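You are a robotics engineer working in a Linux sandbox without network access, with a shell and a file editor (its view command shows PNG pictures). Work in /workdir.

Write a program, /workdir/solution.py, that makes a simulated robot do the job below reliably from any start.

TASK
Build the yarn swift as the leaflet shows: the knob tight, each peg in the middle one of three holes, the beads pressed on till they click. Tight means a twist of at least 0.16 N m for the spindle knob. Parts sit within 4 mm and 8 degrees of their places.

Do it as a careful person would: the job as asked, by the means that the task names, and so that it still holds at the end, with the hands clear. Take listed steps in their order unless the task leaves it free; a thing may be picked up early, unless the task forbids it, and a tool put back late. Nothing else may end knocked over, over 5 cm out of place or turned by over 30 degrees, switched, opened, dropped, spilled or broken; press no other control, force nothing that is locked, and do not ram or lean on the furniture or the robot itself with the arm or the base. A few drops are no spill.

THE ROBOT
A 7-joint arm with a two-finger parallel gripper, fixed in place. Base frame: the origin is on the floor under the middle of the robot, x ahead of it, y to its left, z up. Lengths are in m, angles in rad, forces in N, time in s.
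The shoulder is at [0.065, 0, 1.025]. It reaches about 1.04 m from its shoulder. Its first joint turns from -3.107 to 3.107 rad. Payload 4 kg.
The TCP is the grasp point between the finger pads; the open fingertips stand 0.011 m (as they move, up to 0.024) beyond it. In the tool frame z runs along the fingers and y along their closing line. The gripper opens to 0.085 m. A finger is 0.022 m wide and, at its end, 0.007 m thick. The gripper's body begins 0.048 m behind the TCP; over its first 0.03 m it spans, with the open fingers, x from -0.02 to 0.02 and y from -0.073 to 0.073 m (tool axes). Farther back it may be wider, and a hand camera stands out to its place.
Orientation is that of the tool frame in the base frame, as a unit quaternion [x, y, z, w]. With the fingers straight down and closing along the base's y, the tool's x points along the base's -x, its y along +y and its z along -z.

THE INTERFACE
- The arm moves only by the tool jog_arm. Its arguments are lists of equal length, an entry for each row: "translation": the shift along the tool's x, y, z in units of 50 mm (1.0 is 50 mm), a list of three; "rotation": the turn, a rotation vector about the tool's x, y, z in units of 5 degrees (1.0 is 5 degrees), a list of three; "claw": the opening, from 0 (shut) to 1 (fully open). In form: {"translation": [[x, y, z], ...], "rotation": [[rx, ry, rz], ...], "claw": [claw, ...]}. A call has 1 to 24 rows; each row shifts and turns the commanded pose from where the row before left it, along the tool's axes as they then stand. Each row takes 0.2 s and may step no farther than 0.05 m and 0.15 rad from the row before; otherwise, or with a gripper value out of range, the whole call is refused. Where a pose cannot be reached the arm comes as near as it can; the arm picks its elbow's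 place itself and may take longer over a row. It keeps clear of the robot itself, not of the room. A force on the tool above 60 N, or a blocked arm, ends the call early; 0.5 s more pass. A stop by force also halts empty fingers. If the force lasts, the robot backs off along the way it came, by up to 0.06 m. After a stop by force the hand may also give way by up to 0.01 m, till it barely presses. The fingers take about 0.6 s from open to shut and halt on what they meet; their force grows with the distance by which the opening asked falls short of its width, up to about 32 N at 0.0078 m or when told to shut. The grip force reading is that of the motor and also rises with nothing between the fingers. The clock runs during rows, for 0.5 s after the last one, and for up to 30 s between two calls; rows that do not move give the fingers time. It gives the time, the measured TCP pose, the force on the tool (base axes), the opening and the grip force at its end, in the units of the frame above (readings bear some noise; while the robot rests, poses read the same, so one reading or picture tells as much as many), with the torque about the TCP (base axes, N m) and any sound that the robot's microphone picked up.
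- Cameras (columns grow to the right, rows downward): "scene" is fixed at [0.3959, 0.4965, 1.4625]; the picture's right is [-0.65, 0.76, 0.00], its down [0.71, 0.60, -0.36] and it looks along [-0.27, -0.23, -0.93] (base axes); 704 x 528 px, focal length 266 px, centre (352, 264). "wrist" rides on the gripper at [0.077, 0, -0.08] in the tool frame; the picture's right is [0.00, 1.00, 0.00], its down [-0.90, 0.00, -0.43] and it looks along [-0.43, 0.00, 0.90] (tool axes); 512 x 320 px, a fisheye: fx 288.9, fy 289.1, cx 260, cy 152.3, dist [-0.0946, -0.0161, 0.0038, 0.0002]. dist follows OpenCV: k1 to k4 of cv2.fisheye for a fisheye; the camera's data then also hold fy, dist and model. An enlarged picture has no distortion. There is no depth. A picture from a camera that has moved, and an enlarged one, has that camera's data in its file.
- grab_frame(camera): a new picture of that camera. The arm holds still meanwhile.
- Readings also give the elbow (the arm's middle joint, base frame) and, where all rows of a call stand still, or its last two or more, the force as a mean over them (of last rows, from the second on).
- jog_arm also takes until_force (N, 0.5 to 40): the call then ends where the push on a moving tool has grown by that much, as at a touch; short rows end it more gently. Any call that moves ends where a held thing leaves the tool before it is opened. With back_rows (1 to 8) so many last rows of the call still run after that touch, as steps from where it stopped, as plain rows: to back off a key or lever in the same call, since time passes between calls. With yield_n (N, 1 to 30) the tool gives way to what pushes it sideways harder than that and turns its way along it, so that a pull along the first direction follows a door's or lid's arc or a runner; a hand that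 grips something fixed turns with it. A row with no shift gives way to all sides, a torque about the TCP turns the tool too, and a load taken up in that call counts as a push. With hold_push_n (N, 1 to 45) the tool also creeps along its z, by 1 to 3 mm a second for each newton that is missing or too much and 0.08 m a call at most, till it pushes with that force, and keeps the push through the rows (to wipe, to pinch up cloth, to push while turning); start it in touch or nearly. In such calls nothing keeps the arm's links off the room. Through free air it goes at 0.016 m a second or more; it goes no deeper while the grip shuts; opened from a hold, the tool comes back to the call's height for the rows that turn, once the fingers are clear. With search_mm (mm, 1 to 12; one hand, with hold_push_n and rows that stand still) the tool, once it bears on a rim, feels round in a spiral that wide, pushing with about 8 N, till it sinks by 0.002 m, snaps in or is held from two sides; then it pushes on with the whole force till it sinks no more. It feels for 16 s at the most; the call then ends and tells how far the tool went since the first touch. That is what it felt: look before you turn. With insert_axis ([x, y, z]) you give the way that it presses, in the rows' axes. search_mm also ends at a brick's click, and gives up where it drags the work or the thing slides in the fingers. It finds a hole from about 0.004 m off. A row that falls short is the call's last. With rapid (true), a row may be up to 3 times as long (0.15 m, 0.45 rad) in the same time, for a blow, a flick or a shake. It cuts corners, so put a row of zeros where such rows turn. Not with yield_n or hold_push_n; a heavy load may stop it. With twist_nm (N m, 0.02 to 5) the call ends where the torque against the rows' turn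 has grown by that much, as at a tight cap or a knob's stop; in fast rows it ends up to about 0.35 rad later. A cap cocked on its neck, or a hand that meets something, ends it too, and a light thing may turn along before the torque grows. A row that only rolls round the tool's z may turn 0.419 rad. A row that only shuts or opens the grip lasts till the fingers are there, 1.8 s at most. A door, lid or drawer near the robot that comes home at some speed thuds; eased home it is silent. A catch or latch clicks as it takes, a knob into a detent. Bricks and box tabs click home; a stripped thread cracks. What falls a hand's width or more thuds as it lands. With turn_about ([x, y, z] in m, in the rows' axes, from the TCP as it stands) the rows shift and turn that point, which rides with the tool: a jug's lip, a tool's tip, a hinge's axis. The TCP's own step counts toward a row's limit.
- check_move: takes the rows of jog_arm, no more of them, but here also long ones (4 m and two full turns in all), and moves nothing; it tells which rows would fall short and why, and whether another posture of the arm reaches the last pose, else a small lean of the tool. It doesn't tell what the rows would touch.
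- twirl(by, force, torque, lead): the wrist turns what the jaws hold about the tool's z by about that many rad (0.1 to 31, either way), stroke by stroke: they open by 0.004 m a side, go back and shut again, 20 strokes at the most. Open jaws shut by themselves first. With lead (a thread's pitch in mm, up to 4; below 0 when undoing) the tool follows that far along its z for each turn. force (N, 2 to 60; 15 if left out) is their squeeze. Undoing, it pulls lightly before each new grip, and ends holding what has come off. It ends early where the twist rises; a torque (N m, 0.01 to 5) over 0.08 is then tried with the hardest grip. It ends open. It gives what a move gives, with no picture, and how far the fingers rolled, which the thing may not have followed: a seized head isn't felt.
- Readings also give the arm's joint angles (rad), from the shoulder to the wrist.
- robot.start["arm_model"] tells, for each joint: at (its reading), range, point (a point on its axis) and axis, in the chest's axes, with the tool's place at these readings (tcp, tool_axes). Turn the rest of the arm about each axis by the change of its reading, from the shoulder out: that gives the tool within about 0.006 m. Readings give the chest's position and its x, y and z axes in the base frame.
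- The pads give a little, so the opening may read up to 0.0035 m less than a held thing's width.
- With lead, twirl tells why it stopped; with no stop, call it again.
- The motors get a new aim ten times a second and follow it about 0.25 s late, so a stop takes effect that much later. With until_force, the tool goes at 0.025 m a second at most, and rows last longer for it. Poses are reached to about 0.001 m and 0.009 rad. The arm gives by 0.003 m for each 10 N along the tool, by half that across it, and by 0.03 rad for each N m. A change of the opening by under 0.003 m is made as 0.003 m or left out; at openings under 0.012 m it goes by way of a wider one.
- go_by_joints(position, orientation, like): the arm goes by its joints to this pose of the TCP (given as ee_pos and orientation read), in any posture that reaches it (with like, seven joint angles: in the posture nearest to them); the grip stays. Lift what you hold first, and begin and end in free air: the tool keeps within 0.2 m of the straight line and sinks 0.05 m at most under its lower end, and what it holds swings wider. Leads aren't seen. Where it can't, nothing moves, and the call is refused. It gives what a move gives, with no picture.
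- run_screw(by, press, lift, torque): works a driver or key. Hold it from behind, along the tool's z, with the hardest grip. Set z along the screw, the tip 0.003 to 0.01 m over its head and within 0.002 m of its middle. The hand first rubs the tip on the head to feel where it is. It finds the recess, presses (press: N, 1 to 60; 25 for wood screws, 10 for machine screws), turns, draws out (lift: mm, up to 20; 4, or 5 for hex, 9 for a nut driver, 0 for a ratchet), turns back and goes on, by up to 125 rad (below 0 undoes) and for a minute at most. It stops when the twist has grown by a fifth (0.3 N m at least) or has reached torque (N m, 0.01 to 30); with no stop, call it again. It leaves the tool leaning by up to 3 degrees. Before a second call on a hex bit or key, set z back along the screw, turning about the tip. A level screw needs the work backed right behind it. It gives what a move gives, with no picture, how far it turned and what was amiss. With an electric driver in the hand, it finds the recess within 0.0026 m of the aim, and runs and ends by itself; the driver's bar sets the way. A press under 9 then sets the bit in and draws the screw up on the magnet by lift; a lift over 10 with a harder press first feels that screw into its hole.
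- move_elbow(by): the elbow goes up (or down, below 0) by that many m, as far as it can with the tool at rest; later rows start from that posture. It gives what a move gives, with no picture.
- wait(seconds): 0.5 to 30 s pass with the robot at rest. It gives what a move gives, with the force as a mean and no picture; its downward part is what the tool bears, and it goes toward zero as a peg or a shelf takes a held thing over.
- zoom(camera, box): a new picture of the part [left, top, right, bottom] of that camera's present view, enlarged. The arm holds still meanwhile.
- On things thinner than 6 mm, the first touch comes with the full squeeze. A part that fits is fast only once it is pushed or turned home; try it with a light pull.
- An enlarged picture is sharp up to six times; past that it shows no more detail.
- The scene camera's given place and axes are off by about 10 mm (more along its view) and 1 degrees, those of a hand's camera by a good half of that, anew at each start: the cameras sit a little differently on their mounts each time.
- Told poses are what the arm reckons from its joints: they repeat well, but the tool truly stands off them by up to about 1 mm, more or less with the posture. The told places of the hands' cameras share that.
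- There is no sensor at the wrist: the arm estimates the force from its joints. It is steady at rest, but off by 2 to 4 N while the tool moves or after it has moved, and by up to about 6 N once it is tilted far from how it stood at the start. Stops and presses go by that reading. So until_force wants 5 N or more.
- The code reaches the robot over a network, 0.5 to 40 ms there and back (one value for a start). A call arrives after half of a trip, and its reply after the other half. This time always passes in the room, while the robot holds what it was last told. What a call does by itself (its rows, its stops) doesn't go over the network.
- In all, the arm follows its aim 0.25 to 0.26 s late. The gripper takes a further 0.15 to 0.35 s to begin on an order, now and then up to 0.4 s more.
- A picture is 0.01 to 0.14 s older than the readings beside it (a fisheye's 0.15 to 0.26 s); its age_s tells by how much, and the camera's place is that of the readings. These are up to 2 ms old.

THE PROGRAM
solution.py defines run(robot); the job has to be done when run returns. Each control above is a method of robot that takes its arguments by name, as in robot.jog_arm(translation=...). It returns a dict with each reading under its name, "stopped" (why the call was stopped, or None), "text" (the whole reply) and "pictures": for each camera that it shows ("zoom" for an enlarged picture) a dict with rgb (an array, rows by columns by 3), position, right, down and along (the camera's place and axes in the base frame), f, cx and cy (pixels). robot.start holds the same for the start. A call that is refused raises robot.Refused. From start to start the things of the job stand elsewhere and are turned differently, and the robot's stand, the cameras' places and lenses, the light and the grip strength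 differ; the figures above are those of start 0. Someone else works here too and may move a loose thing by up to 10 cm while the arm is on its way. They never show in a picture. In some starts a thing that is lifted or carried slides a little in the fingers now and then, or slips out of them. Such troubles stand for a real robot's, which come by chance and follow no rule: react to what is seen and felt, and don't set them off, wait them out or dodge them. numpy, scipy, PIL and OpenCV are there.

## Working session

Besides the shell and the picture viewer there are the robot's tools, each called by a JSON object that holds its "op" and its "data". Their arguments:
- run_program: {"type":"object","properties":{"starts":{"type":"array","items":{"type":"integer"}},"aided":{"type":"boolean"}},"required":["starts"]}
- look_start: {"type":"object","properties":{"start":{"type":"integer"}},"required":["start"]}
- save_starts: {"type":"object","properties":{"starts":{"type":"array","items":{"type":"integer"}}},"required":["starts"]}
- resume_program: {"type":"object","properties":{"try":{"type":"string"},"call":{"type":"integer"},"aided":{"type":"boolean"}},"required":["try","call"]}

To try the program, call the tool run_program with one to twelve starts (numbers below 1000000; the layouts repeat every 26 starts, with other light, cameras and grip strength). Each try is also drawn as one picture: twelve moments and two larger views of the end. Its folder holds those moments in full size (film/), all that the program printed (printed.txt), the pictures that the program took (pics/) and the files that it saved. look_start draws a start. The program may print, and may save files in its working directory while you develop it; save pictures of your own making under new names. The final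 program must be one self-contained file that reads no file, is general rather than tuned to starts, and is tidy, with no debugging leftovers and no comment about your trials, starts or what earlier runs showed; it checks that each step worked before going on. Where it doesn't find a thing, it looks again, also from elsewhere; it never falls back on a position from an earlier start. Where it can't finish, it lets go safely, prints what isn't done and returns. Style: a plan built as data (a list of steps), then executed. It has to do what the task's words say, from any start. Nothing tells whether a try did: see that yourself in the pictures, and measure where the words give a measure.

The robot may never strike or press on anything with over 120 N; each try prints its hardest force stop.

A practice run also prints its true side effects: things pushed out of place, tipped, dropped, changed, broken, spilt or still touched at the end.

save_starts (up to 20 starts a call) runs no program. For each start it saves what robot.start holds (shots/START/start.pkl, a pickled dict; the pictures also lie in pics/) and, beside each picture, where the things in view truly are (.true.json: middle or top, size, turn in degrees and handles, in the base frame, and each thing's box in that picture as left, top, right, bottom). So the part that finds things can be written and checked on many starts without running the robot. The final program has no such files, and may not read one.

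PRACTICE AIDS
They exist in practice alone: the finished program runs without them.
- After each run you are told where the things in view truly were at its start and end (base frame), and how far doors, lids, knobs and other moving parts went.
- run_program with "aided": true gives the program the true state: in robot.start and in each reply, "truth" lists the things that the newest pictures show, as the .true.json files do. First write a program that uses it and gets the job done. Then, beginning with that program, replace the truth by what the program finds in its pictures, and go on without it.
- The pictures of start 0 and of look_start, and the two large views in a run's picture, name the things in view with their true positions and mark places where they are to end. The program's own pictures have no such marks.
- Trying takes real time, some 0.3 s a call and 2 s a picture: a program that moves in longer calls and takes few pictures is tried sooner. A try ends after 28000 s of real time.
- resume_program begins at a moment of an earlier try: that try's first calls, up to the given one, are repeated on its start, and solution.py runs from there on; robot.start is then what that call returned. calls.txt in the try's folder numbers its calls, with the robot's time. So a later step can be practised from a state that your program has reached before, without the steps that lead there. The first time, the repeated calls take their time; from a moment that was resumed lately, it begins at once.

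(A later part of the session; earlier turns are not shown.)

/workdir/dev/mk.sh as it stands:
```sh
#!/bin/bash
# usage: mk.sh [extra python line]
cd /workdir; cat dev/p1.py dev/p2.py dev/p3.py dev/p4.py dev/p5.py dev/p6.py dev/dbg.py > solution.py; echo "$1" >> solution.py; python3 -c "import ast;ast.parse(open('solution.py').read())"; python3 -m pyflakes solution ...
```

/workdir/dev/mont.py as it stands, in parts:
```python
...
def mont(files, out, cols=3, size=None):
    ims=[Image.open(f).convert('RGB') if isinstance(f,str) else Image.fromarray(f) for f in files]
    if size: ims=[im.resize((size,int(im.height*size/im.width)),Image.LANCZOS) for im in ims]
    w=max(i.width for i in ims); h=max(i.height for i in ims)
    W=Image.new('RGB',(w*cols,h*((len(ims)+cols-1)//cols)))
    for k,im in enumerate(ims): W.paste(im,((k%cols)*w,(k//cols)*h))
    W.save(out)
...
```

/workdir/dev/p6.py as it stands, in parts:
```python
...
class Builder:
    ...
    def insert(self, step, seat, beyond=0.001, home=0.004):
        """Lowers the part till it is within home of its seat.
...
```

{"op": "run_program", "data": {"starts": [13,14,15,16,17,18]}}

```text
start 13: the program ran to its end; ended at 1329 s after 921 calls; force stops 0; side effects: none; picture: runs/058_start13/film.png
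truly, at the start (base frame, m): swift base middle [0.454, 0.483, 0.794], turned -36.0 degrees; ball bearing middle [0.688, 0.376, 0.745], turned 1.0 degrees; thrust washer middle [0.544, 0.269, 0.744], turned -142.0 degrees; brass collar middle [0.33, 0.621, 0.746], turned 97.0 degrees; pale arm middle [0.329, 0.402, 0.751], turned -44.0 degrees; dark arm middle [0.239, 0.375, 0.751], turned -44.0 degrees; yarn peg middle [0.534, 0.109, 0.795], turned 135.0 degrees; yarn rest disc middle [0.254, 0.587, 0.745], turned -160.0 degrees; yarn peg middle [0.57, 0.145, 0.795], turned 135.0 degrees; yarn rest disc middle [0.108, 0.634, 0.745], turned 130.0 degrees; yarn peg middle [0.57, 0.074, 0.795], turned 135.0 degrees; yarn rest disc middle [0.187, 0.693, 0.745], turned -23.0 degrees; yarn peg middle [0.605, 0.11, 0.795], turned 135.0 degrees; yarn rest disc middle [0.041, 0.689, 0.745], turned -87.0 degrees; spindle knob middle [0.568, 0.367, 0.749], turned 57.0 degrees; peg bead middle [0.406, 0.7, 0.75], turned -70.0 degrees
truly, at the end (base frame, m): swift base middle [0.454, 0.483, 0.794], turned -36.0 degrees; brass collar middle [0.454, 0.483, 0.83], turned 80.0 degrees; pale arm middle [0.454, 0.483, 0.813], turned 177.0 degrees; dark arm middle [0.454, 0.483, 0.813], turned -93.0 degrees; yarn peg middle [0.593, 0.475, 0.857], turned -139.0 degrees; yarn rest disc middle [0.447, 0.344, 0.829], turned -168.0 degrees; yarn peg middle [0.314, 0.491, 0.857], turned -154.0 degrees; yarn rest disc middle [0.593, 0.476, 0.829], turned 138.0 degrees; yarn peg middle [0.461, 0.623, 0.857], turned -138.0 degrees; yarn rest disc middle [0.461, 0.622, 0.829], turned -13.0 degrees; yarn peg middle [0.447, 0.344, 0.857], turned -138.0 degrees; yarn rest disc middle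 [0.314, 0.49, 0.829], turned -90.0 degrees; spindle knob middle [0.454, 0.483, 0.846], turned 74.0 degrees; peg bead middle [0.447, 0.344, 0.909], turned -14.0 degrees; peg bead middle [0.593, 0.475, 0.909], turned 91.0 degrees; peg bead middle [0.461, 0.623, 0.909], turned 91.0 degrees
The yarn swift is built.

start 14: the program ran to its end; ended at 1570 s after 1090 calls; force stops 0; side effects: none; picture: runs/058_start14/film.png
truly, at the start (base frame, m): swift base middle [0.451, 0.493, 0.794], turned 57.0 degrees; ball bearing middle [0.654, 0.018, 0.745], turned 30.0 degrees; thrust washer middle [0.577, 0.394, 0.744], turned -149.0 degrees; brass collar middle [0.516, 0.32, 0.746], turned 39.0 degrees; pale arm middle [0.368, 0.348, 0.751], turned -45.0 degrees; dark arm middle [0.246, 0.357, 0.751], turned -44.0 degrees; yarn peg middle [0.575, 0.147, 0.795], turned 140.0 degrees; yarn rest disc middle [0.079, 0.629, 0.745], turned -38.0 degrees; yarn peg middle [0.607, 0.185, 0.795], turned 140.0 degrees; yarn rest disc middle [0.069, 0.532, 0.745], turned -139.0 degrees; yarn peg middle [0.613, 0.115, 0.795], turned 140.0 degrees; yarn rest disc middle [0.189, 0.868, 0.745], turned 48.0 degrees; yarn peg middle [0.646, 0.153, 0.795], turned 140.0 degrees; yarn rest disc middle [0.303, 0.627, 0.745], turned -49.0 degrees; spindle knob middle [0.686, 0.332, 0.749], turned -51.0 degrees; peg bead middle [0.353, 0.567, 0.75], turned 170.0 degrees
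truly, at the end (base frame, m): swift base middle [0.451, 0.493, 0.794], turned 57.0 degrees; brass collar middle [0.452, 0.493, 0.83], turned 50.0 degrees; pale arm middle [0.452, 0.493, 0.813], turned 162.0 degrees; dark arm middle [0.452, 0.493, 0.813], turned -108.0 degrees; yarn peg middle [0.584, 0.449, 0.857], turned -163.0 degrees; yarn rest disc middle [0.319, 0.538, 0.829], turned -50.0 degrees; yarn peg middle [0.494, 0.626, 0.858], turned -164.0 degrees; yarn rest disc middle [0.584, 0.449, 0.829], turned -143.0 degrees; yarn peg middle [0.319, 0.537, 0.857], turned -149.0 degrees; yarn rest disc middle [0.408, 0.36, 0.829], turned 44.0 degrees; yarn peg middle [0.409, 0.36, 0.857], turned -164.0 degrees; yarn rest disc middle [0.494, 0.626, 0.829], turned -53.0 degrees; spindle knob middle [0.451, 0.493, 0.846], turned -31.0 degrees; peg bead middle [0.494, 0.626, 0.909], turned -174.0 degrees; peg bead middle [0.409, 0.36, 0.909], turned -65.0 degrees; peg bead middle [0.584, 0.449, 0.909], turned -145.0 degrees
calibrate the hand camera: too few views of the disc
The yarn swift is built.

start 15: the program ran to its end; ended at 1388 s after 925 calls; force stops 0; side effects: none; picture: runs/058_start15/film.png
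truly, at the start (base frame, m): swift base middle [0.519, 0.52, 0.794], turned 18.0 degrees; ball bearing middle [0.784, 0.073, 0.745], turned 91.0 degrees; thrust washer middle [0.485, 0.149, 0.744], turned -173.0 degrees; brass collar middle [0.449, 0.367, 0.746], turned 65.0 degrees; pale arm middle [0.358, 0.371, 0.751], turned -45.0 degrees; dark arm middle [0.301, 0.331, 0.751], turned -41.0 degrees; yarn peg middle [0.551, 0.105, 0.795], turned 135.0 degrees; yarn rest disc middle [0.185, 0.596, 0.745], turned -151.0 degrees; yarn peg middle [0.586, 0.14, 0.795], turned 135.0 degrees; yarn rest disc middle [0.097, 0.519, 0.745], turned 80.0 degrees; yarn peg middle [0.586, 0.069, 0.795], turned 135.0 degrees; yarn rest disc middle [0.326, 0.536, 0.745], turned 46.0 degrees; yarn peg middle [0.622, 0.105, 0.795], turned 135.0 degrees; yarn rest disc middle [0.22, 0.781, 0.745], turned 52.0 degrees; spindle knob middle [0.637, 0.232, 0.749], turned -73.0 degrees; peg bead middle [0.326, 0.664, 0.75], turned 44.0 degrees
truly, at the end (base frame, m): swift base middle [0.526, 0.497, 0.794], turned 21.0 degrees; thrust washer middle [0.526, 0.497, 0.797], turned -121.0 degrees; brass collar middle [0.526, 0.498, 0.83], turned 104.0 degrees; pale arm middle [0.526, 0.498, 0.813], turned 172.0 degrees; dark arm middle [0.526, 0.498, 0.813], turned -98.0 degrees; yarn peg middle [0.664, 0.477, 0.857], turned -173.0 degrees; yarn rest disc middle [0.545, 0.636, 0.829], turned -144.0 degrees; yarn peg middle [0.388, 0.518, 0.857], turned -160.0 degrees; yarn rest disc middle [0.664, 0.476, 0.829], turned 87.0 degrees; yarn peg middle [0.545, 0.636, 0.857], turned -143.0 degrees; yarn rest disc middle [0.388, 0.518, 0.829], turned 68.0 degrees; yarn peg middle [0.507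, 0.359, 0.857], turned -143.0 degrees; yarn rest disc middle [0.507, 0.359, 0.829], turned 58.0 degrees; spindle knob middle [0.526, 0.497, 0.846], turned -34.0 degrees; peg bead middle [0.664, 0.477, 0.909], turned 66.0 degrees; peg bead middle [0.507, 0.359, 0.909], turned -85.0 degrees
The yarn swift is built.

start 16: the program ran to its end; ended at 1539 s after 1022 calls; force stops 0; side effects: none; picture: runs/058_start16/film.png
truly, at the start (base frame, m): swift base middle [0.543, 0.451, 0.794], turned -48.0 degrees; ball bearing middle [0.342, 0.467, 0.745], turned 39.0 degrees; thrust washer middle [0.577, 0.193, 0.744], turned 65.0 degrees; brass collar middle [0.686, 0.32, 0.746], turned 139.0 degrees; pale arm middle [0.316, 0.366, 0.751], turned -44.0 degrees; dark arm middle [0.355, 0.216, 0.751], turned -47.0 degrees; yarn peg middle [0.572, 0.059, 0.795], turned 135.0 degrees; yarn rest disc middle [0.447, 0.35, 0.745], turned 67.0 degrees; yarn peg middle [0.608, 0.094, 0.795], turned 135.0 degrees; yarn rest disc middle [0.235, 0.795, 0.745], turned -33.0 degrees; yarn peg middle [0.608, 0.024, 0.795], turned 135.0 degrees; yarn rest disc middle [0.108, 0.569, 0.745], turned -30.0 degrees; yarn peg middle [0.643, 0.059, 0.795], turned 135.0 degrees; yarn rest disc middle [0.395, 0.653, 0.745], turned 80.0 degrees; spindle knob middle [0.53, 0.298, 0.749], turned -155.0 degrees; peg bead middle [0.395, 0.425, 0.75], turned -165.0 degrees
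truly, at the end (base frame, m): swift base middle [0.513, 0.423, 0.794], turned -47.0 degrees; brass collar middle [0.513, 0.424, 0.83], turned 139.0 degrees; pale arm middle [0.513, 0.423, 0.813], turned -177.0 degrees; dark arm middle [0.513, 0.424, 0.813], turned 92.0 degrees; yarn peg middle [0.652, 0.43, 0.857], turned 138.0 degrees; yarn rest disc middle [0.653, 0.43, 0.829], turned 49.0 degrees; yarn peg middle [0.373, 0.417, 0.857], turned -132.0 degrees; yarn rest disc middle [0.519, 0.284, 0.829], turned -103.0 degrees; yarn peg middle [0.507, 0.563, 0.857], turned -133.0 degrees; yarn rest disc middle [0.507, 0.563, 0.829], turned -13.0 degrees; yarn peg middle [0.519, 0.284, 0.857], turned 137.0 degrees; yarn rest disc middle [0.373, 0.417, 0.829], turned 136.0 degrees; spindle knob middle [0.513, 0.423, 0.846], turned -113.0 degrees; peg bead middle [0.652, 0.43, 0.909], turned 138.0 degrees; peg bead middle [0.373, 0.417, 0.909], turned 138.0 degrees; peg bead middle [0.507, 0.563, 0.909], turned 173.0 degrees
dark arm across it, notch down: the dark arm has been moved
dark arm across it, notch down: the dark arm has been moved
dark arm across it, notch down: the dark arm has been moved
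disc 3 over its peg: the fingers missed the yarn rest disc
disc 3 over its peg: the yarn rest disc has been moved
The yarn swift is built.

start 17: the program ran to its end; ended at 1379 s after 935 calls; force stops 0; side effects: none; picture: runs/058_start17/film.png
truly, at the start (base frame, m): swift base middle [0.543, 0.483, 0.794], turned 176.0 degrees; ball bearing middle [0.576, 0.171, 0.745], turned 125.0 degrees; thrust washer middle [0.774, 0.239, 0.744], turned -161.0 degrees; brass collar middle [0.71, 0.401, 0.746], turned 64.0 degrees; pale arm middle [0.399, 0.348, 0.751], turned -47.0 degrees; dark arm middle [0.304, 0.339, 0.751], turned -47.0 degrees; yarn peg middle [0.581, 0.073, 0.795], turned 136.0 degrees; yarn rest disc middle [0.428, 0.612, 0.745], turned -169.0 degrees; yarn peg middle [0.616, 0.109, 0.795], turned 136.0 degrees; yarn rest disc middle [0.108, 0.528, 0.745], turned -161.0 degrees; yarn peg middle [0.617, 0.039, 0.795], turned 136.0 degrees; yarn rest disc middle [0.128, 0.724, 0.745], turned -40.0 degrees; yarn peg middle [0.652, 0.075, 0.795], turned 136.0 degrees; yarn rest disc middle [0.013, 0.649, 0.745], turned -95.0 degrees; spindle knob middle [0.679, 0.292, 0.749], turned -172.0 degrees; peg bead middle [0.343, 0.584, 0.75], turned 170.0 degrees
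truly, at the end (base frame, m): swift base middle [0.542, 0.482, 0.794], turned 175.0 degrees; thrust washer middle [0.542, 0.483, 0.797], turned -142.0 degrees; brass collar middle [0.542, 0.483, 0.83], turned 84.0 degrees; pale arm middle [0.542, 0.482, 0.813], turned -175.0 degrees; dark arm middle [0.542, 0.483, 0.813], turned -85.0 degrees; yarn peg middle [0.681, 0.494, 0.857], turned 140.0 degrees; yarn rest disc middle [0.554, 0.344, 0.829], turned -132.0 degrees; yarn peg middle [0.403, 0.47, 0.857], turned -130.0 degrees; yarn rest disc middle [0.68, 0.494, 0.829], turned 129.0 degrees; yarn peg middle [0.531, 0.622, 0.857], turned -145.0 degrees; yarn rest disc middle [0.403, 0.47, 0.829], turned -37.0 degrees; yarn peg middle [0.554, 0.344, 0.857], turned 140.0 degrees; yarn rest disc middle [0.53, 0.621, 0.829], turned -88.0 degrees; spindle knob middle [0.542, 0.482, 0.846], turned -149.0 degrees; peg bead middle [0.681, 0.494, 0.909], turned 129.0 degrees; peg bead middle [0.531, 0.622, 0.909], turned -112.0 degrees
ball bearing on the spindle: the ball bearing doesn't go on
disc 3 over its peg: the fingers missed the yarn rest disc
disc 3 over its peg: the yarn rest disc has been moved
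The yarn swift is built.

start 18: the program ran to its end; ended at 1551 s after 1032 calls; force stops 0; side effects: none; picture: runs/058_start18/film.png
truly, at the start (base frame, m): swift base middle [0.534, 0.512, 0.794], turned 69.0 degrees; ball bearing middle [0.762, 0.129, 0.745], turned 56.0 degrees; thrust washer middle [0.604, 0.233, 0.744], turned -34.0 degrees; brass collar middle [0.748, -0.021, 0.746], turned -33.0 degrees; pale arm middle [0.391, 0.338, 0.751], turned -48.0 degrees; dark arm middle [0.288, 0.34, 0.751], turned -43.0 degrees; yarn peg middle [0.628, 0.079, 0.795], turned 132.0 degrees; yarn rest disc middle [0.184, 0.579, 0.745], turned -101.0 degrees; yarn peg middle [0.666, 0.113, 0.795], turned 132.0 degrees; yarn rest disc middle [0.098, 0.512, 0.745], turned 47.0 degrees; yarn peg middle [0.661, 0.042, 0.795], turned 132.0 degrees; yarn rest disc middle [0.097, 0.671, 0.745], turned 78.0 degrees; yarn peg middle [0.699, 0.075, 0.795], turned 132.0 degrees; yarn rest disc middle [0.279, 0.558, 0.745], turned 115.0 degrees; spindle knob middle [0.669, 0.413, 0.749], turned 86.0 degrees; peg bead middle [0.369, 0.531, 0.75], turned 103.0 degrees
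truly, at the end (base frame, m): swift base middle [0.513, 0.493, 0.794], turned 70.0 degrees; thrust washer middle [0.513, 0.493, 0.797], turned -10.0 degrees; brass collar middle [0.513, 0.494, 0.83], turned 17.0 degrees; pale arm middle [0.513, 0.494, 0.813], turned -174.0 degrees; dark arm middle [0.514, 0.494, 0.813], turned -83.0 degrees; yarn peg middle [0.652, 0.509, 0.857], turned 138.0 degrees; yarn rest disc middle [0.497, 0.633, 0.829], turned -81.0 degrees; yarn peg middle [0.497, 0.632, 0.858], turned -162.0 degrees; yarn rest disc middle [0.652, 0.509, 0.829], turned -12.0 degrees; yarn peg middle [0.53, 0.355, 0.857], turned 101.0 degrees; yarn rest disc middle [0.375, 0.478, 0.829], turned 100.0 degrees; yarn peg middle [0.374, 0.478, 0.857], turned -131.0 degrees; yarn rest disc middle [0.53, 0.356, 0.829], turned 90.0 degrees; spindle knob middle [0.513, 0.493, 0.846], turned 106.0 degrees; peg bead middle [0.53, 0.355, 0.909], turned 160.0 degrees; peg bead middle [0.374, 0.478, 0.909], turned 162.0 degrees
ball bearing on the spindle: the ball bearing doesn't go on
peg 2 in its middle hole: the part slipped out of the fingers
The yarn swift is built.
```

```bash
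cd /workdir; ls runs/058_start16; ls runs/058_start16/pics | wc -l; grep -n "zoom\|grab" runs/058_start16/calls.txt | sed -n 50,90p | tr '\n' ';'; echo; cat dev/p2.py
```

```text
calls.txt
film
film.png
pics
printed.txt
solution.py
456
137:137 146.9 s zoom;139:139 148.0 s zoom;141:141 149.1 s zoom;144:144 152.2 s grab_frame;146:146 153.4 s zoom;148:148 154.5 s zoom;151:151 157.9 s grab_frame;153:153 159.0 s zoom;155:155 160.3 s zoom;159:159 164.9 s grab_frame;161:161 166.1 s zoom;164:164 169.5 s grab_frame;167:167 172.8 s grab_frame;169:169 173.9 s zoom;171:171 175.0 s zoom;173:173 176.1 s zoom;176:176 179.3 s grab_frame;179:179 184.7 s grab_frame;181:181 185.8 s zoom;183:183 186.9 s zoom;187:187 191.7 s zoom;204:204 220.1 s grab_frame;206:206 221.2 s zoom;210:210 227.1 s zoom;228:228 259.1 s grab_frame;233:233 265.6 s zoom;251:251 299.2 s grab_frame;255:255 302.9 s zoom;269:269 329.8 s grab_frame;273:273 335.1 s zoom;282:282 348.0 s zoom;290:290 362.8 s zoom;296:296 369.9 s grab_frame;300:300 375.4 s zoom;310:310 390.7 s zoom;318:318 404.3 s zoom;325:325 416.2 s grab_frame;329:329 420.4 s zoom;339:339 440.3 s zoom;346:346 452.0 s grab_frame;348:348 453.1 s zoom;
# ---------------------------------------------------------------- pictures

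def sample(image, pixels):
    pixels = np.asarray(pixels, np.float32)
    return cv2.remap(image, pixels[..., 0], pixels[..., 1], cv2.INTER_LINEAR, borderMode=cv2.BORDER_CONSTANT)


def told_pose(picture):
    axes = np.column_stack([picture["right"], picture["down"], picture["along"]])
    return Pose(np.array(picture["position"], float), Rotation.from_matrix(axes).as_matrix())


def project(lens, points):
    """Pixels of points that are given in the camera's frame."""
    x, y, z = np.moveaxis(points, -1, 0)
    if lens.get("model") == "fisheye":
        r = np.hypot(x, y) + 1e-12
        t = np.minimum(np.arctan2(r, z), 1.4)
        scale = t * np.polyval([*lens["dist"][::-1], 1], t * t) / r
    else:
        scale = 1 / np.maximum(z, 1e-4)
    return np.stack([lens["cx"] + lens["f"] * scale * x, lens["cy"] + lens.get("fy", lens["f"]) * scale * y], -1)


@dataclass(frozen=True)
class Match:
    pose: Pose
    quality: float      # the share of the visible outline that lies on an edge of the picture
    count: int          # the visible points of the outline


class View:
    """A picture, with the means to lay a part's outline on its edges."""

    def __init__(self, picture, camera, fingers=np.zeros((0, 4))):
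        self.picture, self.camera, self.fingers = picture, camera, fingers
        self.rgb = np.ascontiguousarray(picture["rgb"])
        self.slopes = {}

    def pixels(self, points):
        return project(self.picture, self.camera.into(points))

    def unhidden(self):
        """A mask of the pixels that show the room and not the fingers or the lens's dark corners."""
        mask = cv2.erode((self.rgb.max(-1) > 0).astype(np.uint8), np.ones((5, 5), np.uint8))
        centres = self.fingers[:, :3]
        sizes = 1.25 * self.picture["f"] * self.fingers[:, 3] / norm(centres - self.camera.p) + 3
        for centre, size in zip(np.round(self.pixels(centres)).astype(int).tolist(), sizes):
            cv2.circle(mask, centre, int(size), 0, -1)
        return mask

    def slope(self, blur):
        """The picture's gradients along columns and rows, and the size of their noise."""
        if blur not in self.slopes:
            image = cv2.GaussianBlur(16 * np.sqrt(self.rgb.astype(np.float32)), (0, 0), blur)
            gx, gy = (cv2.Sobel(image, -1, *d) * blur / 8 for d in ((1, 0), (0, 1)))
            self.slopes[blur] = gx, gy, float(np.median(norm(gx[::4, ::4])))
        return self.slopes[blur]

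    def shows(self, points, own=(), others=()):
        """Which points are in the picture and not behind the fingers or these solids."""
        uv = self.pixels(points)
        seen = np.all((uv > 3) & (uv < np.array(self.rgb.shape[1::-1]) - 4), -1)
        rays = self.camera.p - points
        length = norm(rays)
        rays = rays / length[:, None]
        to_ball = self.fingers[:, :3] - points[:, None]
        along = np.clip(np.einsum("nkj,nj->nk", to_ball, rays), 0, length[:, None])
        seen &= np.all(norm(to_ball - along[..., None] * rays[:, None]) > self.fingers[:, 3], 1)
        middle = points.mean(0) if len(points) else self.camera.p
        others = [s for s in others if s.distance(middle) < 0.3]
        steps = np.minimum(np.arange(0, 0.16, 0.003), length[seen, None])
        path = points[seen, None] + steps[..., None] * rays[seen, None]
        seen[seen] = (distance_to(own, path).min(1) > -0.6 * MM) & (distance_to(others, path).min(1) > 1.5 * MM)
        return seen

    def outline(self, kind, pose, others=()):
        """The visible points of a part's outline and their tangents, in the part's frame."""
        edges = kind.outline(pose.into(self.camera.p) / MM)
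        points, tangents = np.vstack([e[0] for e in edges]) * MM, np.vstack([e[1] for e in edges])
        seen = self.shows(pose.out(points), Thing(kind, pose).solids(), others)
        return points[seen], tangents[seen]

    def normals(self, pose, points, tangents):
        uv = self.pixels(pose.out(points))
        along = self.pixels(pose.out(points + 1e-4 * tangents)) - uv
        return uv, along[:, ::-1] * (1, -1) / (norm(along)[:, None] + 1e-12)

    def crossing(self, pixels, normals, blur):
        """The gradient's size across and along an edge with these normals."""
        gx, gy, _ = self.slope(blur)
        a, b = sample(gx, pixels), sample(gy, pixels)
        nx, ny = normals[..., :1], normals[..., 1:]
        return norm(a * nx + b * ny), norm(a * ny - b * nx)

    def slide(self, pose, points, tangents, reach):
        """The level shift, up to reach, that lays the outline best on edges, and its score."""
        uv, normals = self.normals(pose, points, tangents)
        middle = pose.out(points).mean(0)
        per_metre = (self.pixels(middle + MM * np.eye(3)[:2]) - self.pixels(middle)) / MM
        pixel = 1 / norm(per_metre).max()
        blur = float(np.clip(round(reach / pixel / 20), 1.5, 5))
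        steps = np.arange(-int(reach / pixel / blur), int(reach / pixel / blur) + 1) * pixel * blur
        shifts = np.stack(np.meshgrid(steps, steps), -1).reshape(-1, 2)
        shifts = shifts[norm(shifts) <= reach]
        scores = []
        for some in np.array_split(shifts, len(shifts) // 2000 + 1):
            across, along = self.crossing(uv + (some @ per_metre)[:, None], normals[None], blur)
            scores.append(np.tanh((across - along) / 10).mean(1))
        scores = np.concatenate(scores)
        return np.append(shifts[scores.argmax()], 0), scores.max()

    def edges_near(self, uv, normals, width):
        """For each outline pixel, the nearest clear edge within width, and whether there is one."""
        offsets = np.arange(-width - 0.5, width + 0.6, 0.5)
        across, along = self.crossing(uv[:, None] + offsets[:, None] * normals[:, None], normals[:, None], 1.0)
        inner = across[:, 1:-1]
        peaks = (inner >= across[:, :-2]) & (inner > across[:, 2:]) & (inner > 1.5 * along[:, 1:-1])
        peaks &= inner > max(1.5, 3.5 * self.slope(1.0)[2])
        best = (peaks * np.sqrt(inner) * np.exp(-(offsets[1:-1] / width) ** 2)).argmax(1)
        rows = np.arange(len(uv))
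        a, b, c = (across[rows, best + k] for k in range(3))
        found = peaks[rows, best]
        offset = offsets[best + 1] + found * 0.25 * (a - c) / np.minimum(a - 2 * b + c, -1e-6)
        return uv + offset[:, None] * normals, found

    def match(self, kind, pose, reach, others=(), give=(5, 5, 0, 0, 0, 0), yaws=(0,), axes=np.eye(3)):
        """Fits a part near pose. give: how far it may shift (mm) and turn (degrees) along these axes."""
        best = (-np.inf, pose)
        for yaw in yaws:
            start = Pose(pose.p, pose.R @ turn(yaw * UP))
            points, tangents = self.outline(kind, start, others)
            if len(points) >= 16:
                shift, score = self.slide(start, points, tangents, reach)
                best = max(best, (score, start + shift), key=lambda b: b[0])
        start = best[1]
        points, tangents = self.outline(kind, start, others)
        if len(points) < 16:
            return Match(pose, 0.0, 0)
        spread = np.array(give) * np.repeat([MM, DEG], 3)
        free = np.diag(spread)[spread > 0]
        pivot = start.out(points).mean(0)

        def moved(x):
            change = x @ free
            rotation = turn(axes @ change[3:])
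            return Pose(pivot + rotation @ (start.p - pivot) + axes @ change[:3], rotation @ start.R)

        x = np.zeros(len(free))
        for width in (5, 3.5, 2.5, 2):
            uv, normals = self.normals(moved(x), points, tangents)
            edges, found = self.edges_near(uv, normals, width)

            def misses(x):
                return ((self.pixels(moved(x).out(points[found])) - edges[found]) * normals[found]).sum(1)

            x = least_squares(lambda x: np.append(misses(x), 0.5 * x), x, loss="soft_l1" if width > 4 else "cauchy",
                              f_scale=0.7, xtol=1e-4, ftol=1e-4).x
        return Match(moved(x), float((np.abs(misses(x)) < 1.2).sum() / len(points)), len(points))
```

View /workdir/runs/058_start16/film.png

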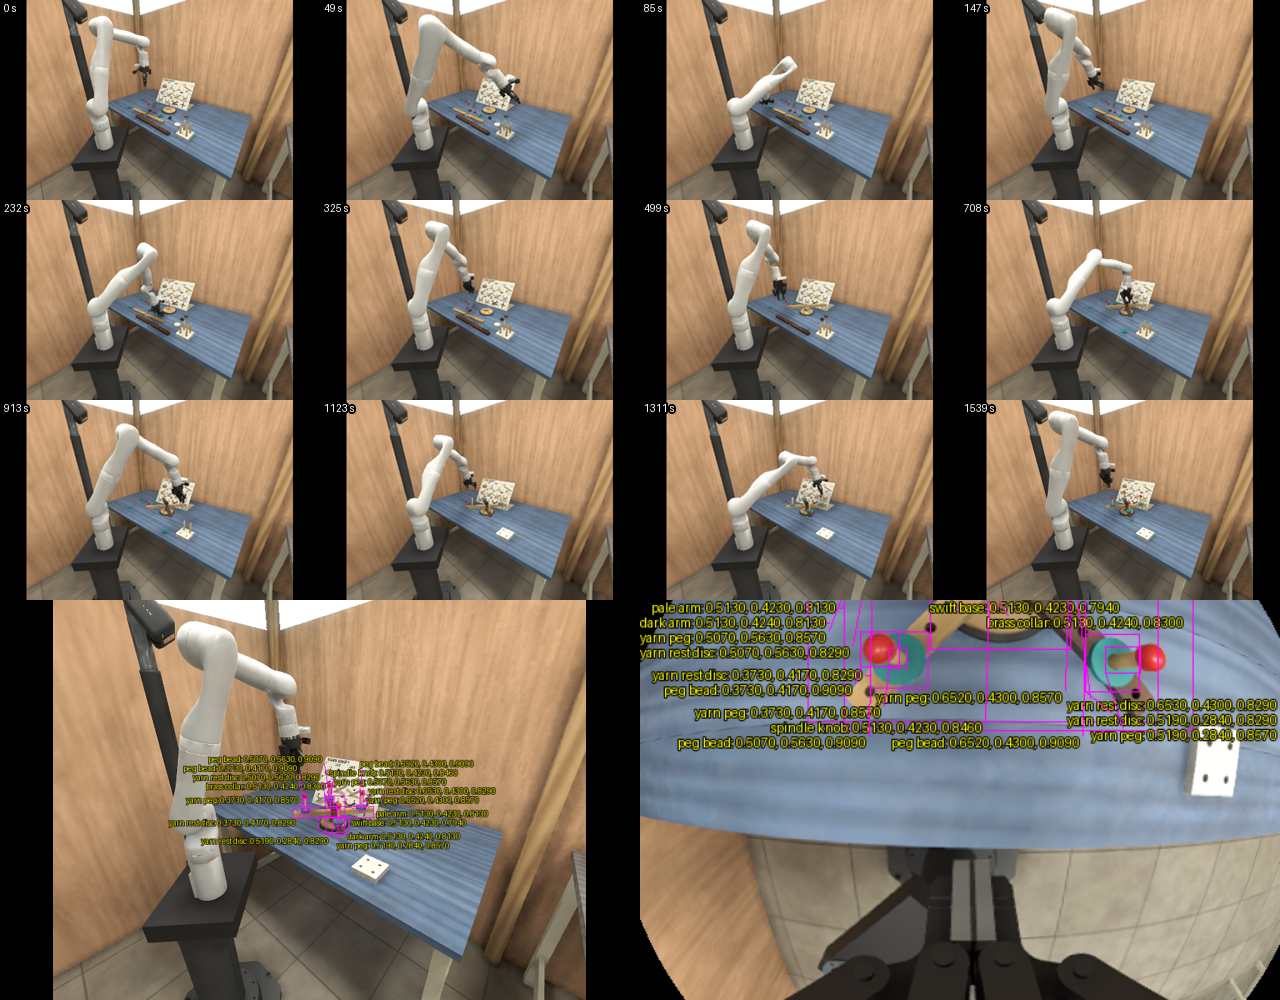

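```bash
cd /workdir; cp solution.py dev/bak/final_c10.py; dev/mk.sh "_LOG['verbose']=True; _LOG['until']='dark arm across it, notch down'"
```

```text
(no output)
```

{"op": "run_program", "data": {"starts": [14,16], "aided": true}}

```text
start 14: the program ran to its end; ended at 513 s after 383 calls; force stops 0; side effects: none; picture: runs/059_start14/film.png
truly, at the start (base frame, m): swift base middle [0.451, 0.493, 0.794], turned 57.0 degrees; ball bearing middle [0.654, 0.018, 0.745], turned 30.0 degrees; thrust washer middle [0.577, 0.394, 0.744], turned -149.0 degrees; brass collar middle [0.516, 0.32, 0.746], turned 39.0 degrees; pale arm middle [0.368, 0.348, 0.751], turned -45.0 degrees; dark arm middle [0.246, 0.357, 0.751], turned -44.0 degrees; yarn peg middle [0.575, 0.147, 0.795], turned 140.0 degrees; yarn rest disc middle [0.079, 0.629, 0.745], turned -38.0 degrees; yarn peg middle [0.607, 0.185, 0.795], turned 140.0 degrees; yarn rest disc middle [0.069, 0.532, 0.745], turned -139.0 degrees; yarn peg middle [0.613, 0.115, 0.795], turned 140.0 degrees; yarn rest disc middle [0.189, 0.868, 0.745], turned 48.0 degrees; yarn peg middle [0.646, 0.153, 0.795], turned 140.0 degrees; yarn rest disc middle [0.303, 0.627, 0.745], turned -49.0 degrees; spindle knob middle [0.686, 0.332, 0.749], turned -51.0 degrees; peg bead middle [0.353, 0.567, 0.75], turned 170.0 degrees
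truly, at the end (base frame, m): swift base middle [0.451, 0.493, 0.794], turned 57.0 degrees; thrust washer middle [0.451, 0.493, 0.797], turned -138.0 degrees; brass collar middle [0.516, 0.32, 0.746], turned 39.0 degrees; pale arm middle [0.452, 0.493, 0.813], turned 162.0 degrees; dark arm middle [0.452, 0.494, 0.813], turned -108.0 degrees; yarn peg middle [0.575, 0.147, 0.795], turned 140.0 degrees; yarn rest disc middle [0.079, 0.629, 0.745], turned -38.0 degrees; yarn peg middle [0.607, 0.185, 0.795], turned 140.0 degrees; yarn rest disc middle [0.069, 0.532, 0.745], turned -139.0 degrees; yarn peg middle [0.613, 0.115, 0.795], turned 140.0 degrees; yarn rest disc middle [0.189, 0.868, 0.745], turned 48.0 degrees; yarn peg middle [0.646, 0.153, 0.795], turned 140.0 degrees; yarn rest disc middle [0.154, 0.664, 0.745], turned -34.0 degrees; spindle knob middle [0.65, 0.329, 0.749], turned -24.0 degrees; peg bead middle [0.25, 0.648, 0.75], turned -145.0 degrees; peg bead middle [0.206, 0.609, 0.75], turned -92.0 degrees
dark arm across it, notch down: dev stop

start 16: the program ran to its end; ended at 544 s after 390 calls; force stops 0; side effects: none; picture: runs/059_start16/film.png
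truly, at the start (base frame, m): swift base middle [0.543, 0.451, 0.794], turned -48.0 degrees; ball bearing middle [0.342, 0.467, 0.745], turned 39.0 degrees; thrust washer middle [0.577, 0.193, 0.744], turned 65.0 degrees; brass collar middle [0.686, 0.32, 0.746], turned 139.0 degrees; pale arm middle [0.316, 0.366, 0.751], turned -44.0 degrees; dark arm middle [0.355, 0.216, 0.751], turned -47.0 degrees; yarn peg middle [0.572, 0.059, 0.795], turned 135.0 degrees; yarn rest disc middle [0.447, 0.35, 0.745], turned 67.0 degrees; yarn peg middle [0.608, 0.094, 0.795], turned 135.0 degrees; yarn rest disc middle [0.235, 0.795, 0.745], turned -33.0 degrees; yarn peg middle [0.608, 0.024, 0.795], turned 135.0 degrees; yarn rest disc middle [0.108, 0.569, 0.745], turned -30.0 degrees; yarn peg middle [0.643, 0.059, 0.795], turned 135.0 degrees; yarn rest disc middle [0.395, 0.653, 0.745], turned 80.0 degrees; spindle knob middle [0.53, 0.298, 0.749], turned -155.0 degrees; peg bead middle [0.395, 0.425, 0.75], turned -165.0 degrees
truly, at the end (base frame, m): swift base middle [0.526, 0.415, 0.794], turned -46.0 degrees; thrust washer middle [0.527, 0.415, 0.797], turned 81.0 degrees; brass collar middle [0.686, 0.32, 0.746], turned 139.0 degrees; pale arm middle [0.526, 0.415, 0.813], turned 179.0 degrees; dark arm middle [0.526, 0.414, 0.813], turned 89.0 degrees; yarn peg middle [0.572, 0.059, 0.795], turned 135.0 degrees; yarn rest disc middle [0.282, 0.536, 0.745], turned 97.0 degrees; yarn peg middle [0.608, 0.094, 0.795], turned 135.0 degrees; yarn rest disc middle [0.235, 0.795, 0.745], turned -33.0 degrees; yarn peg middle [0.608, 0.024, 0.795], turned 135.0 degrees; yarn rest disc middle [0.108, 0.569, 0.745], turned -30.0 degrees; yarn peg middle [0.643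, 0.059, 0.795], turned 135.0 degrees; yarn rest disc middle [0.395, 0.653, 0.745], turned 80.0 degrees; spindle knob middle [0.65, 0.248, 0.749], turned -140.0 degrees; peg bead middle [0.426, 0.504, 0.75], turned 180.0 degrees; peg bead middle [0.321, 0.637, 0.75], turned 109.0 degrees
dark arm across it, notch down: dev stop
```

```bash
cd /workdir; echo S14; awk '/^== calib/{f=1} /^== find the parts/{f=0} f' runs/059_start14/log.txt | grep "disc\|mount" | cut -c1-110 | awk '{k=$1; if (k!=p) {if (b) print b; b=$0; q=$5} else if ($5>q) {b=$0; q=$5}; p=k} END{print b}'; echo S16;  grep "dark arm" runs/059_start16/log.txt | cut -c1-120 | grep -v "q0\.[0-3]" | tail -40; grep -n "zoom\|grab" runs/058_start16/calls.txt | sed -n 91,118p | cut -d: -f2 | tr '\n' ';'; ls runs/058_start16/pics | sed -n 200,210p
```

```text
S14
   v11 yarn rest disc q1.00 n80 at [ 73.38 535.07  -3.25] d [-0.62 -2.93 -3.25] rot [0. 0. 0.]
   v14 yarn rest disc q1.00 n80 at [ 83.24 632.09  -2.26] d [-0.76 -1.91 -2.26] rot [0. 0. 0.]
   v16 yarn rest disc q1.00 n80 at [303.1  630.09 -11.44] d [  6.1    3.09 -11.44] rot [0. 0. 0.]
   v19 yarn rest disc q0.99 n80 at [188.13 873.64  -7.95] d [ 3.63  2.14 -7.95] rot [0. 0. 0.]
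   v27 yarn rest disc q1.00 n80 at [ 80.06 633.    -7.76] d [-4.22  2.34 -7.76] rot [0. 0. 0.]
   v28 yarn rest disc q1.00 n80 at [ 81.2  632.13  -8.26] d [ 1.13 -0.86 -0.5 ] rot [0. 0. 0.]
   v29 yarn rest disc q1.00 n80 at [ 80.85 631.99  -9.45] d [-0.34 -0.14 -1.19] rot [0. 0. 0.]
   v30 yarn rest disc q1.00 n80 at [ 81.6  632.83  -7.  ] d [0.74 0.84 2.45] rot [0. 0. 0.]
   v31 yarn rest disc q1.00 n80 at [ 81.12 634.48  -7.  ] d [-0.48  1.65 -0.01] rot [0. 0. 0.]
   v32 yarn rest disc q1.00 n80 at [ 77.74 632.36  -8.55] d [-3.38 -2.11 -1.55] rot [0. 0. 0.]
   v33 yarn rest disc q1.00 n80 at [ 77.16 630.52  -8.86] d [-0.58 -1.84 -0.31] rot [0. 0. 0.]
   v34 yarn rest disc q1.00 n80 at [ 80.75 628.83  -9.29] d [ 3.59 -1.69 -0.42] rot [0. 0. 0.]
   v35 yarn rest disc q1.00 n80 at [ 81.96 628.69  -8.62] d [ 1.21 -0.13  0.67] rot [0. 0. 0.]
   v36 yarn rest disc q1.00 n80 at [ 78.52 627.45  -9.02] d [-3.44 -1.24 -0.4 ] rot [0. 0. 0.]
   mount [  -3.92  -34.15 -114.16] [-5.4   9.24 -5.97]
S16
   v36 dark arm q0.59 n226 at [520.07  39.49  -1.81] d [ 7.63 -7.57 -1.81] rot [0.  0.  1.2]
   v36 dark arm q0.51 n199 at [493.57  67.42  -3.89] d [-5.5   5.49 -3.89] rot [0.   0.   1.26]
   v36 dark arm q0.50 n197 at [493.59  67.39  -3.95] d [ 7.9  -9.41 -3.95] rot [0.   0.   1.26]
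   v36 dark arm q0.49 n183 at [479.75  82.5   -2.45] d [ 7.45 -9.16 -2.45] rot [0.  0.  1.3]
   v36 dark arm q0.49 n187 at [452.49 111.12  -3.35] d [-6.44  4.59 -3.35] rot [0.   0.   1.21]
   v36 dark arm q0.48 n186 at [452.3  111.38  -3.  ] d [  6.76 -10.02  -3.  ] rot [0.   0.   1.21]
   v36 dark arm q0.49 n199 at [425.41 139.68  -4.77] d [-6.76  3.42 -4.77] rot [0.  0.  1.2]
   v36 dark arm q0.42 n229 at [412.33 153.7   -4.4 ] d [  6.93 -12.29  -4.4 ] rot [0.   0.   1.23]
   v36 dark arm q0.64 n209 at [383.31 185.08  -1.77] d [-8.72  4.23 -1.77] rot [0.   0.   1.26]
   v36 dark arm q0.63 n213 at [383.46 184.89  -2.02] d [  4.81 -10.83  -2.02] rot [0.   0.   1.25]
   v36 dark arm q0.97 n183 at [355.15 215.19  -0.52] d [-10.12   4.61  -0.52] rot [0.   0.   1.29]
   v37 dark arm q0.83 n64 at [345.87 232.07  -0.41] d [ 3.83  2.58 -0.41] rot [ 0.    0.   -0.15]
   v37 dark arm q0.57 n93 at [341.21 237.14   1.13] d [12.91 -6.89  1.13] rot [ 0.    0.   -0.15]
   v37 dark arm q0.59 n83 at [320.78 258.68  -0.84] d [ 6.21  0.1  -0.84] rot [ 0.    0.   -0.18]
   v37 dark arm q0.56 n91 at [313.83 266.32   1.09] d [13.   -6.8   1.09] rot [ 0.    0.   -0.14]
   v37 dark arm q0.57 n83 at [293.43 287.87  -0.89] d [ 6.33  0.22 -0.89] rot [ 0.    0.   -0.17]
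   v37 dark arm q0.57 n91 at [286.63 295.6    2.34] d [13.25 -6.59  2.34] rot [ 0.   0.  -0.2]
   v37 dark arm q0.51 n98 at [273.23 309.69   0.32] d [13.59 -7.05  0.32] rot [ 0.    0.   -0.26]
   v37 dark arm q0.73 n66 at [259.46 324.26   0.05] d [13.55 -7.01  0.05] rot [ 0.    0.   -0.23]
   v37 dark arm q0.70 n67 at [245.24 338.28  -3.3 ] d [13.06 -7.53 -3.3 ] rot [ 0.    0.   -0.02]
   v37 dark arm q0.65 n79 at [208.89 370.68  -0.76] d [ 4.18 -4.22 -0.76] rot [ 0.    0.   -0.03]
   THING dark arm [345.79 232.24 740.  ] 133.2
   THING dark arm [345.79 232.24 740.  ] 133.2
== dark arm across it, notch down  t=463
   v69 dark arm q0.62 n190 at [422.97 142.6   -1.49] d [-4.98 -2.18 -1.49] rot [ 0.    0.   -0.04]
   v69 dark arm q0.63 n194 at [408.59 157.95  -1.56] d [-5.67 -1.41 -1.56] rot [ 0.    0.   -0.02]
   v69 dark arm q0.49 n203 at [406.88 159.75  -1.41] d [  6.31 -14.19  -1.41] rot [ 0.    0.   -0.03]
   v69 dark arm q0.69 n232 at [381.46 186.92  -1.  ] d [-5.42 -1.59 -1.  ] rot [ 0.  0. -0.]
   v69 dark arm q0.69 n236 at [381.31 187.01  -1.17] d [  8.13 -16.08  -1.17] rot [ 0.    0.   -0.02]
   v69 dark arm q1.00 n252 at [354.57 215.59  -0.32] d [-4.91 -2.07 -0.32] rot [ 0.    0.   -0.01]
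   v69 dark arm q0.51 n256 at [352.15 218.08  -0.95] d [  6.36 -14.16  -0.95] rot [ 0.    0.   -0.02]
   v69 dark arm q0.71 n252 at [326.1  245.81  -1.5 ] d [-6.  -1.  -1.5] rot [ 0.  0. -0.]
   v69 dark arm q0.72 n252 at [326.09 245.81  -1.5 ] d [  7.69 -15.58  -1.5 ] rot [ 0.    0.   -0.01]
   v69 dark arm q0.59 n252 at [298.53 275.14  -1.54] d [-6.17 -0.83 -1.54] rot [ 0.  0. -0.]
   v69 dark arm q0.71 n254 at [286.09 288.48  -0.45] d [-4.92 -2.06 -0.45] rot [ 0.    0.   -0.01]
   v69 dark arm q0.48 n263 at [282.37 292.41  -0.95] d [  5.06 -12.71  -0.95] rot [ 0.    0.   -0.02]
   v69 dark arm q0.68 n254 at [258.77 317.61  -0.28] d [-4.85 -2.09 -0.28] rot [ 0.    0.   -0.01]
   v71 dark arm q0.85 n120 at [483.49 415.93 127.92] d [-0.32 -0.25 -0.18] rot [0.03 0.22 0.03]
   v74 dark arm q0.97 n207 at [525.7  414.41  61.93] d [ 0.11 -0.62 -0.07] rot [0.06 0.1  0.05]
dark arm across it, notch down: dev stop
355 466.2 s grab_frame;359 470.5 s zoom;365 478.4 s grab_frame;369 487.0 s grab_frame;371 488.1 s zoom;375 497.6 s grab_frame;379 502.1 s zoom;383 507.9 s grab_frame;387 512.4 s zoom;399 536.9 s grab_frame;401 538.0 s zoom;413 570.5 s grab_frame;415 571.6 s grab_frame;417 572.7 s zoom;424 582.3 s grab_frame;428 586.4 s zoom;437 600.4 s zoom;445 611.6 s grab_frame;447 612.7 s zoom;453 618.6 s grab_frame;457 623.3 s zoom;466 636.9 s zoom;477 825.6 s grab_frame;479 826.7 s zoom;485 837.2 s grab_frame;489 841.3 s zoom;499 856.1 s grab_frame;501 857.2 s zoom;305_wrist.png
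309_zoom.json
309_zoom.png
319_zoom.json
319_zoom.png
328_zoom.json
328_zoom.png
334_wrist.json
334_wrist.png
338_zoom.json
338_zoom.png
```

```bash
cd /workdir; sed -n 350,400p runs/058_start16/calls.txt | tr '\n' ';'; ls runs/058_start16/pics | grep png | sed -n 108,130p | tr '\n' ' '; ls runs/058_start14/pics | grep png | sed -n 28,62p | tr '\n' ' '; cat dev/mont.py | head -20
```

```text
350 459.1 s go_by_joints;351 462.7 s go_by_joints;352 463.4 s go_by_joints;353 465.1 s jog_arm;354 466.1 s wait;355 466.2 s grab_frame;356 467.6 s jog_arm;357 469.4 s go_by_joints;358 470.4 s wait;359 470.5 s zoom;360 473.3 s go_by_joints;361 475.3 s go_by_joints;362 476.1 s go_by_joints;363 477.4 s jog_arm;364 478.4 s wait;365 478.4 s grab_frame;366 482.9 s go_by_joints;367 486.0 s go_by_joints;368 487.0 s wait;369 487.0 s grab_frame;370 488.1 s wait;371 488.1 s zoom;372 494.2 s go_by_joints;373 496.6 s go_by_joints;374 497.6 s wait;375 497.6 s grab_frame;376 499.0 s jog_arm;377 501.1 s go_by_joints;378 502.1 s wait;379 502.1 s zoom;380 505.4 s go_by_joints;381 506.9 s jog_arm;382 507.9 s wait;383 507.9 s grab_frame;384 509.3 s jog_arm;385 511.4 s go_by_joints;386 512.4 s wait;387 512.4 s zoom;388 515.2 s jog_arm;389 517.9 s jog_arm;390 519.0 s jog_arm;391 520.8 s jog_arm;392 522.5 s go_by_joints;393 524.5 s go_by_joints;394 527.1 s go_by_joints;395 531.1 s go_by_joints;396 534.7 s go_by_joints;397 535.8 s go_by_joints;398 536.9 s wait;399 536.9 s grab_frame;400 538.0 s wait;365_wrist.png 369_zoom.png 380_zoom.png 388_wrist.png 390_zoom.png 397_wrist.png 401_zoom.png 408_wrist.png 412_wrist.png 414_zoom.png 418_wrist.png 423_zoom.png 427_wrist.png 431_zoom.png 444_wrist.png 446_zoom.png 459_wrist.png 461_wrist.png 463_zoom.png 470_wrist.png 475_zoom.png 484_zoom.png 492_wrist.png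 079_zoom.png 081_zoom.png 084_zoom.png 087_wrist.png 089_zoom.png 092_zoom.png 095_wrist.png 097_zoom.png 1016_wrist.png 1021_zoom.png 102_zoom.png 1031_wrist.png 1033_zoom.png 1038_wrist.png 1042_wrist.png 1044_zoom.png 1048_wrist.png 1050_zoom.png 1069_wrist.png 106_zoom.png 1073_zoom.png 1085_wrist.png 1087_zoom.png 1095_wrist.png 1099_wrist.png 109_zoom.png 1101_zoom.png 1105_wrist.png 1107_zoom.png 1123_zoom.png 1125_zoom.png 1127_zoom.png 1129_zoom.png 1134_wrist.png 1136_zoom.png import sys
from PIL import Image
def mont(files, out, cols=3, size=None):
    ims=[Image.open(f).convert('RGB') if isinstance(f,str) else Image.fromarray(f) for f in files]
    if size: ims=[im.resize((size,int(im.height*size/im.width)),Image.LANCZOS) for im in ims]
    w=max(i.width for i in ims); h=max(i.height for i in ims)
    W=Image.new('RGB',(w*cols,h*((len(ims)+cols-1)//cols)))
    for k,im in enumerate(ims): W.paste(im,((k%cols)*w,(k//cols)*h))
    W.save(out)
if __name__=='__main__':
    mont(sys.argv[4:], sys.argv[1], int(sys.argv[2]), int(sys.argv[3]) or None)
```

```bash
cd /workdir; python3 - <<'E'
import glob,re,os,sys
sys.path.insert(0,'dev')
from mont import mont
def pics(run):
    P=sorted((int(os.path.basename(f).split('_')[0]),f) for f in glob.glob(f'runs/{run}/pics/*.png') if 'scene' not in f)
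    C=[l.split() for l in open(f'runs/{run}/calls.txt') if 'zoom' in l or 'grab' in l]
    P=[p for p in P if p[0]>0]
    print(len(P),len(C))
    return {int(c[0]):p[1] for c,p in zip(C,P)}
d=pics('058_start16')
mont([d[k] for k in (355,359,365,369,371,375,379,383,387)],'/tmp/m16.png',3,420)
d=pics('058_start14')
ks=[k for k in d if 55<k<112]; print(ks)
mont([d[k] for k in ks][:20],'/tmp/m14.png',5,256)
E
```

```text
226 226
264 264
[56, 58, 60, 62, 65, 67, 69, 71, 74, 76, 78, 81, 83, 87, 90, 93, 98, 103, 109]
```

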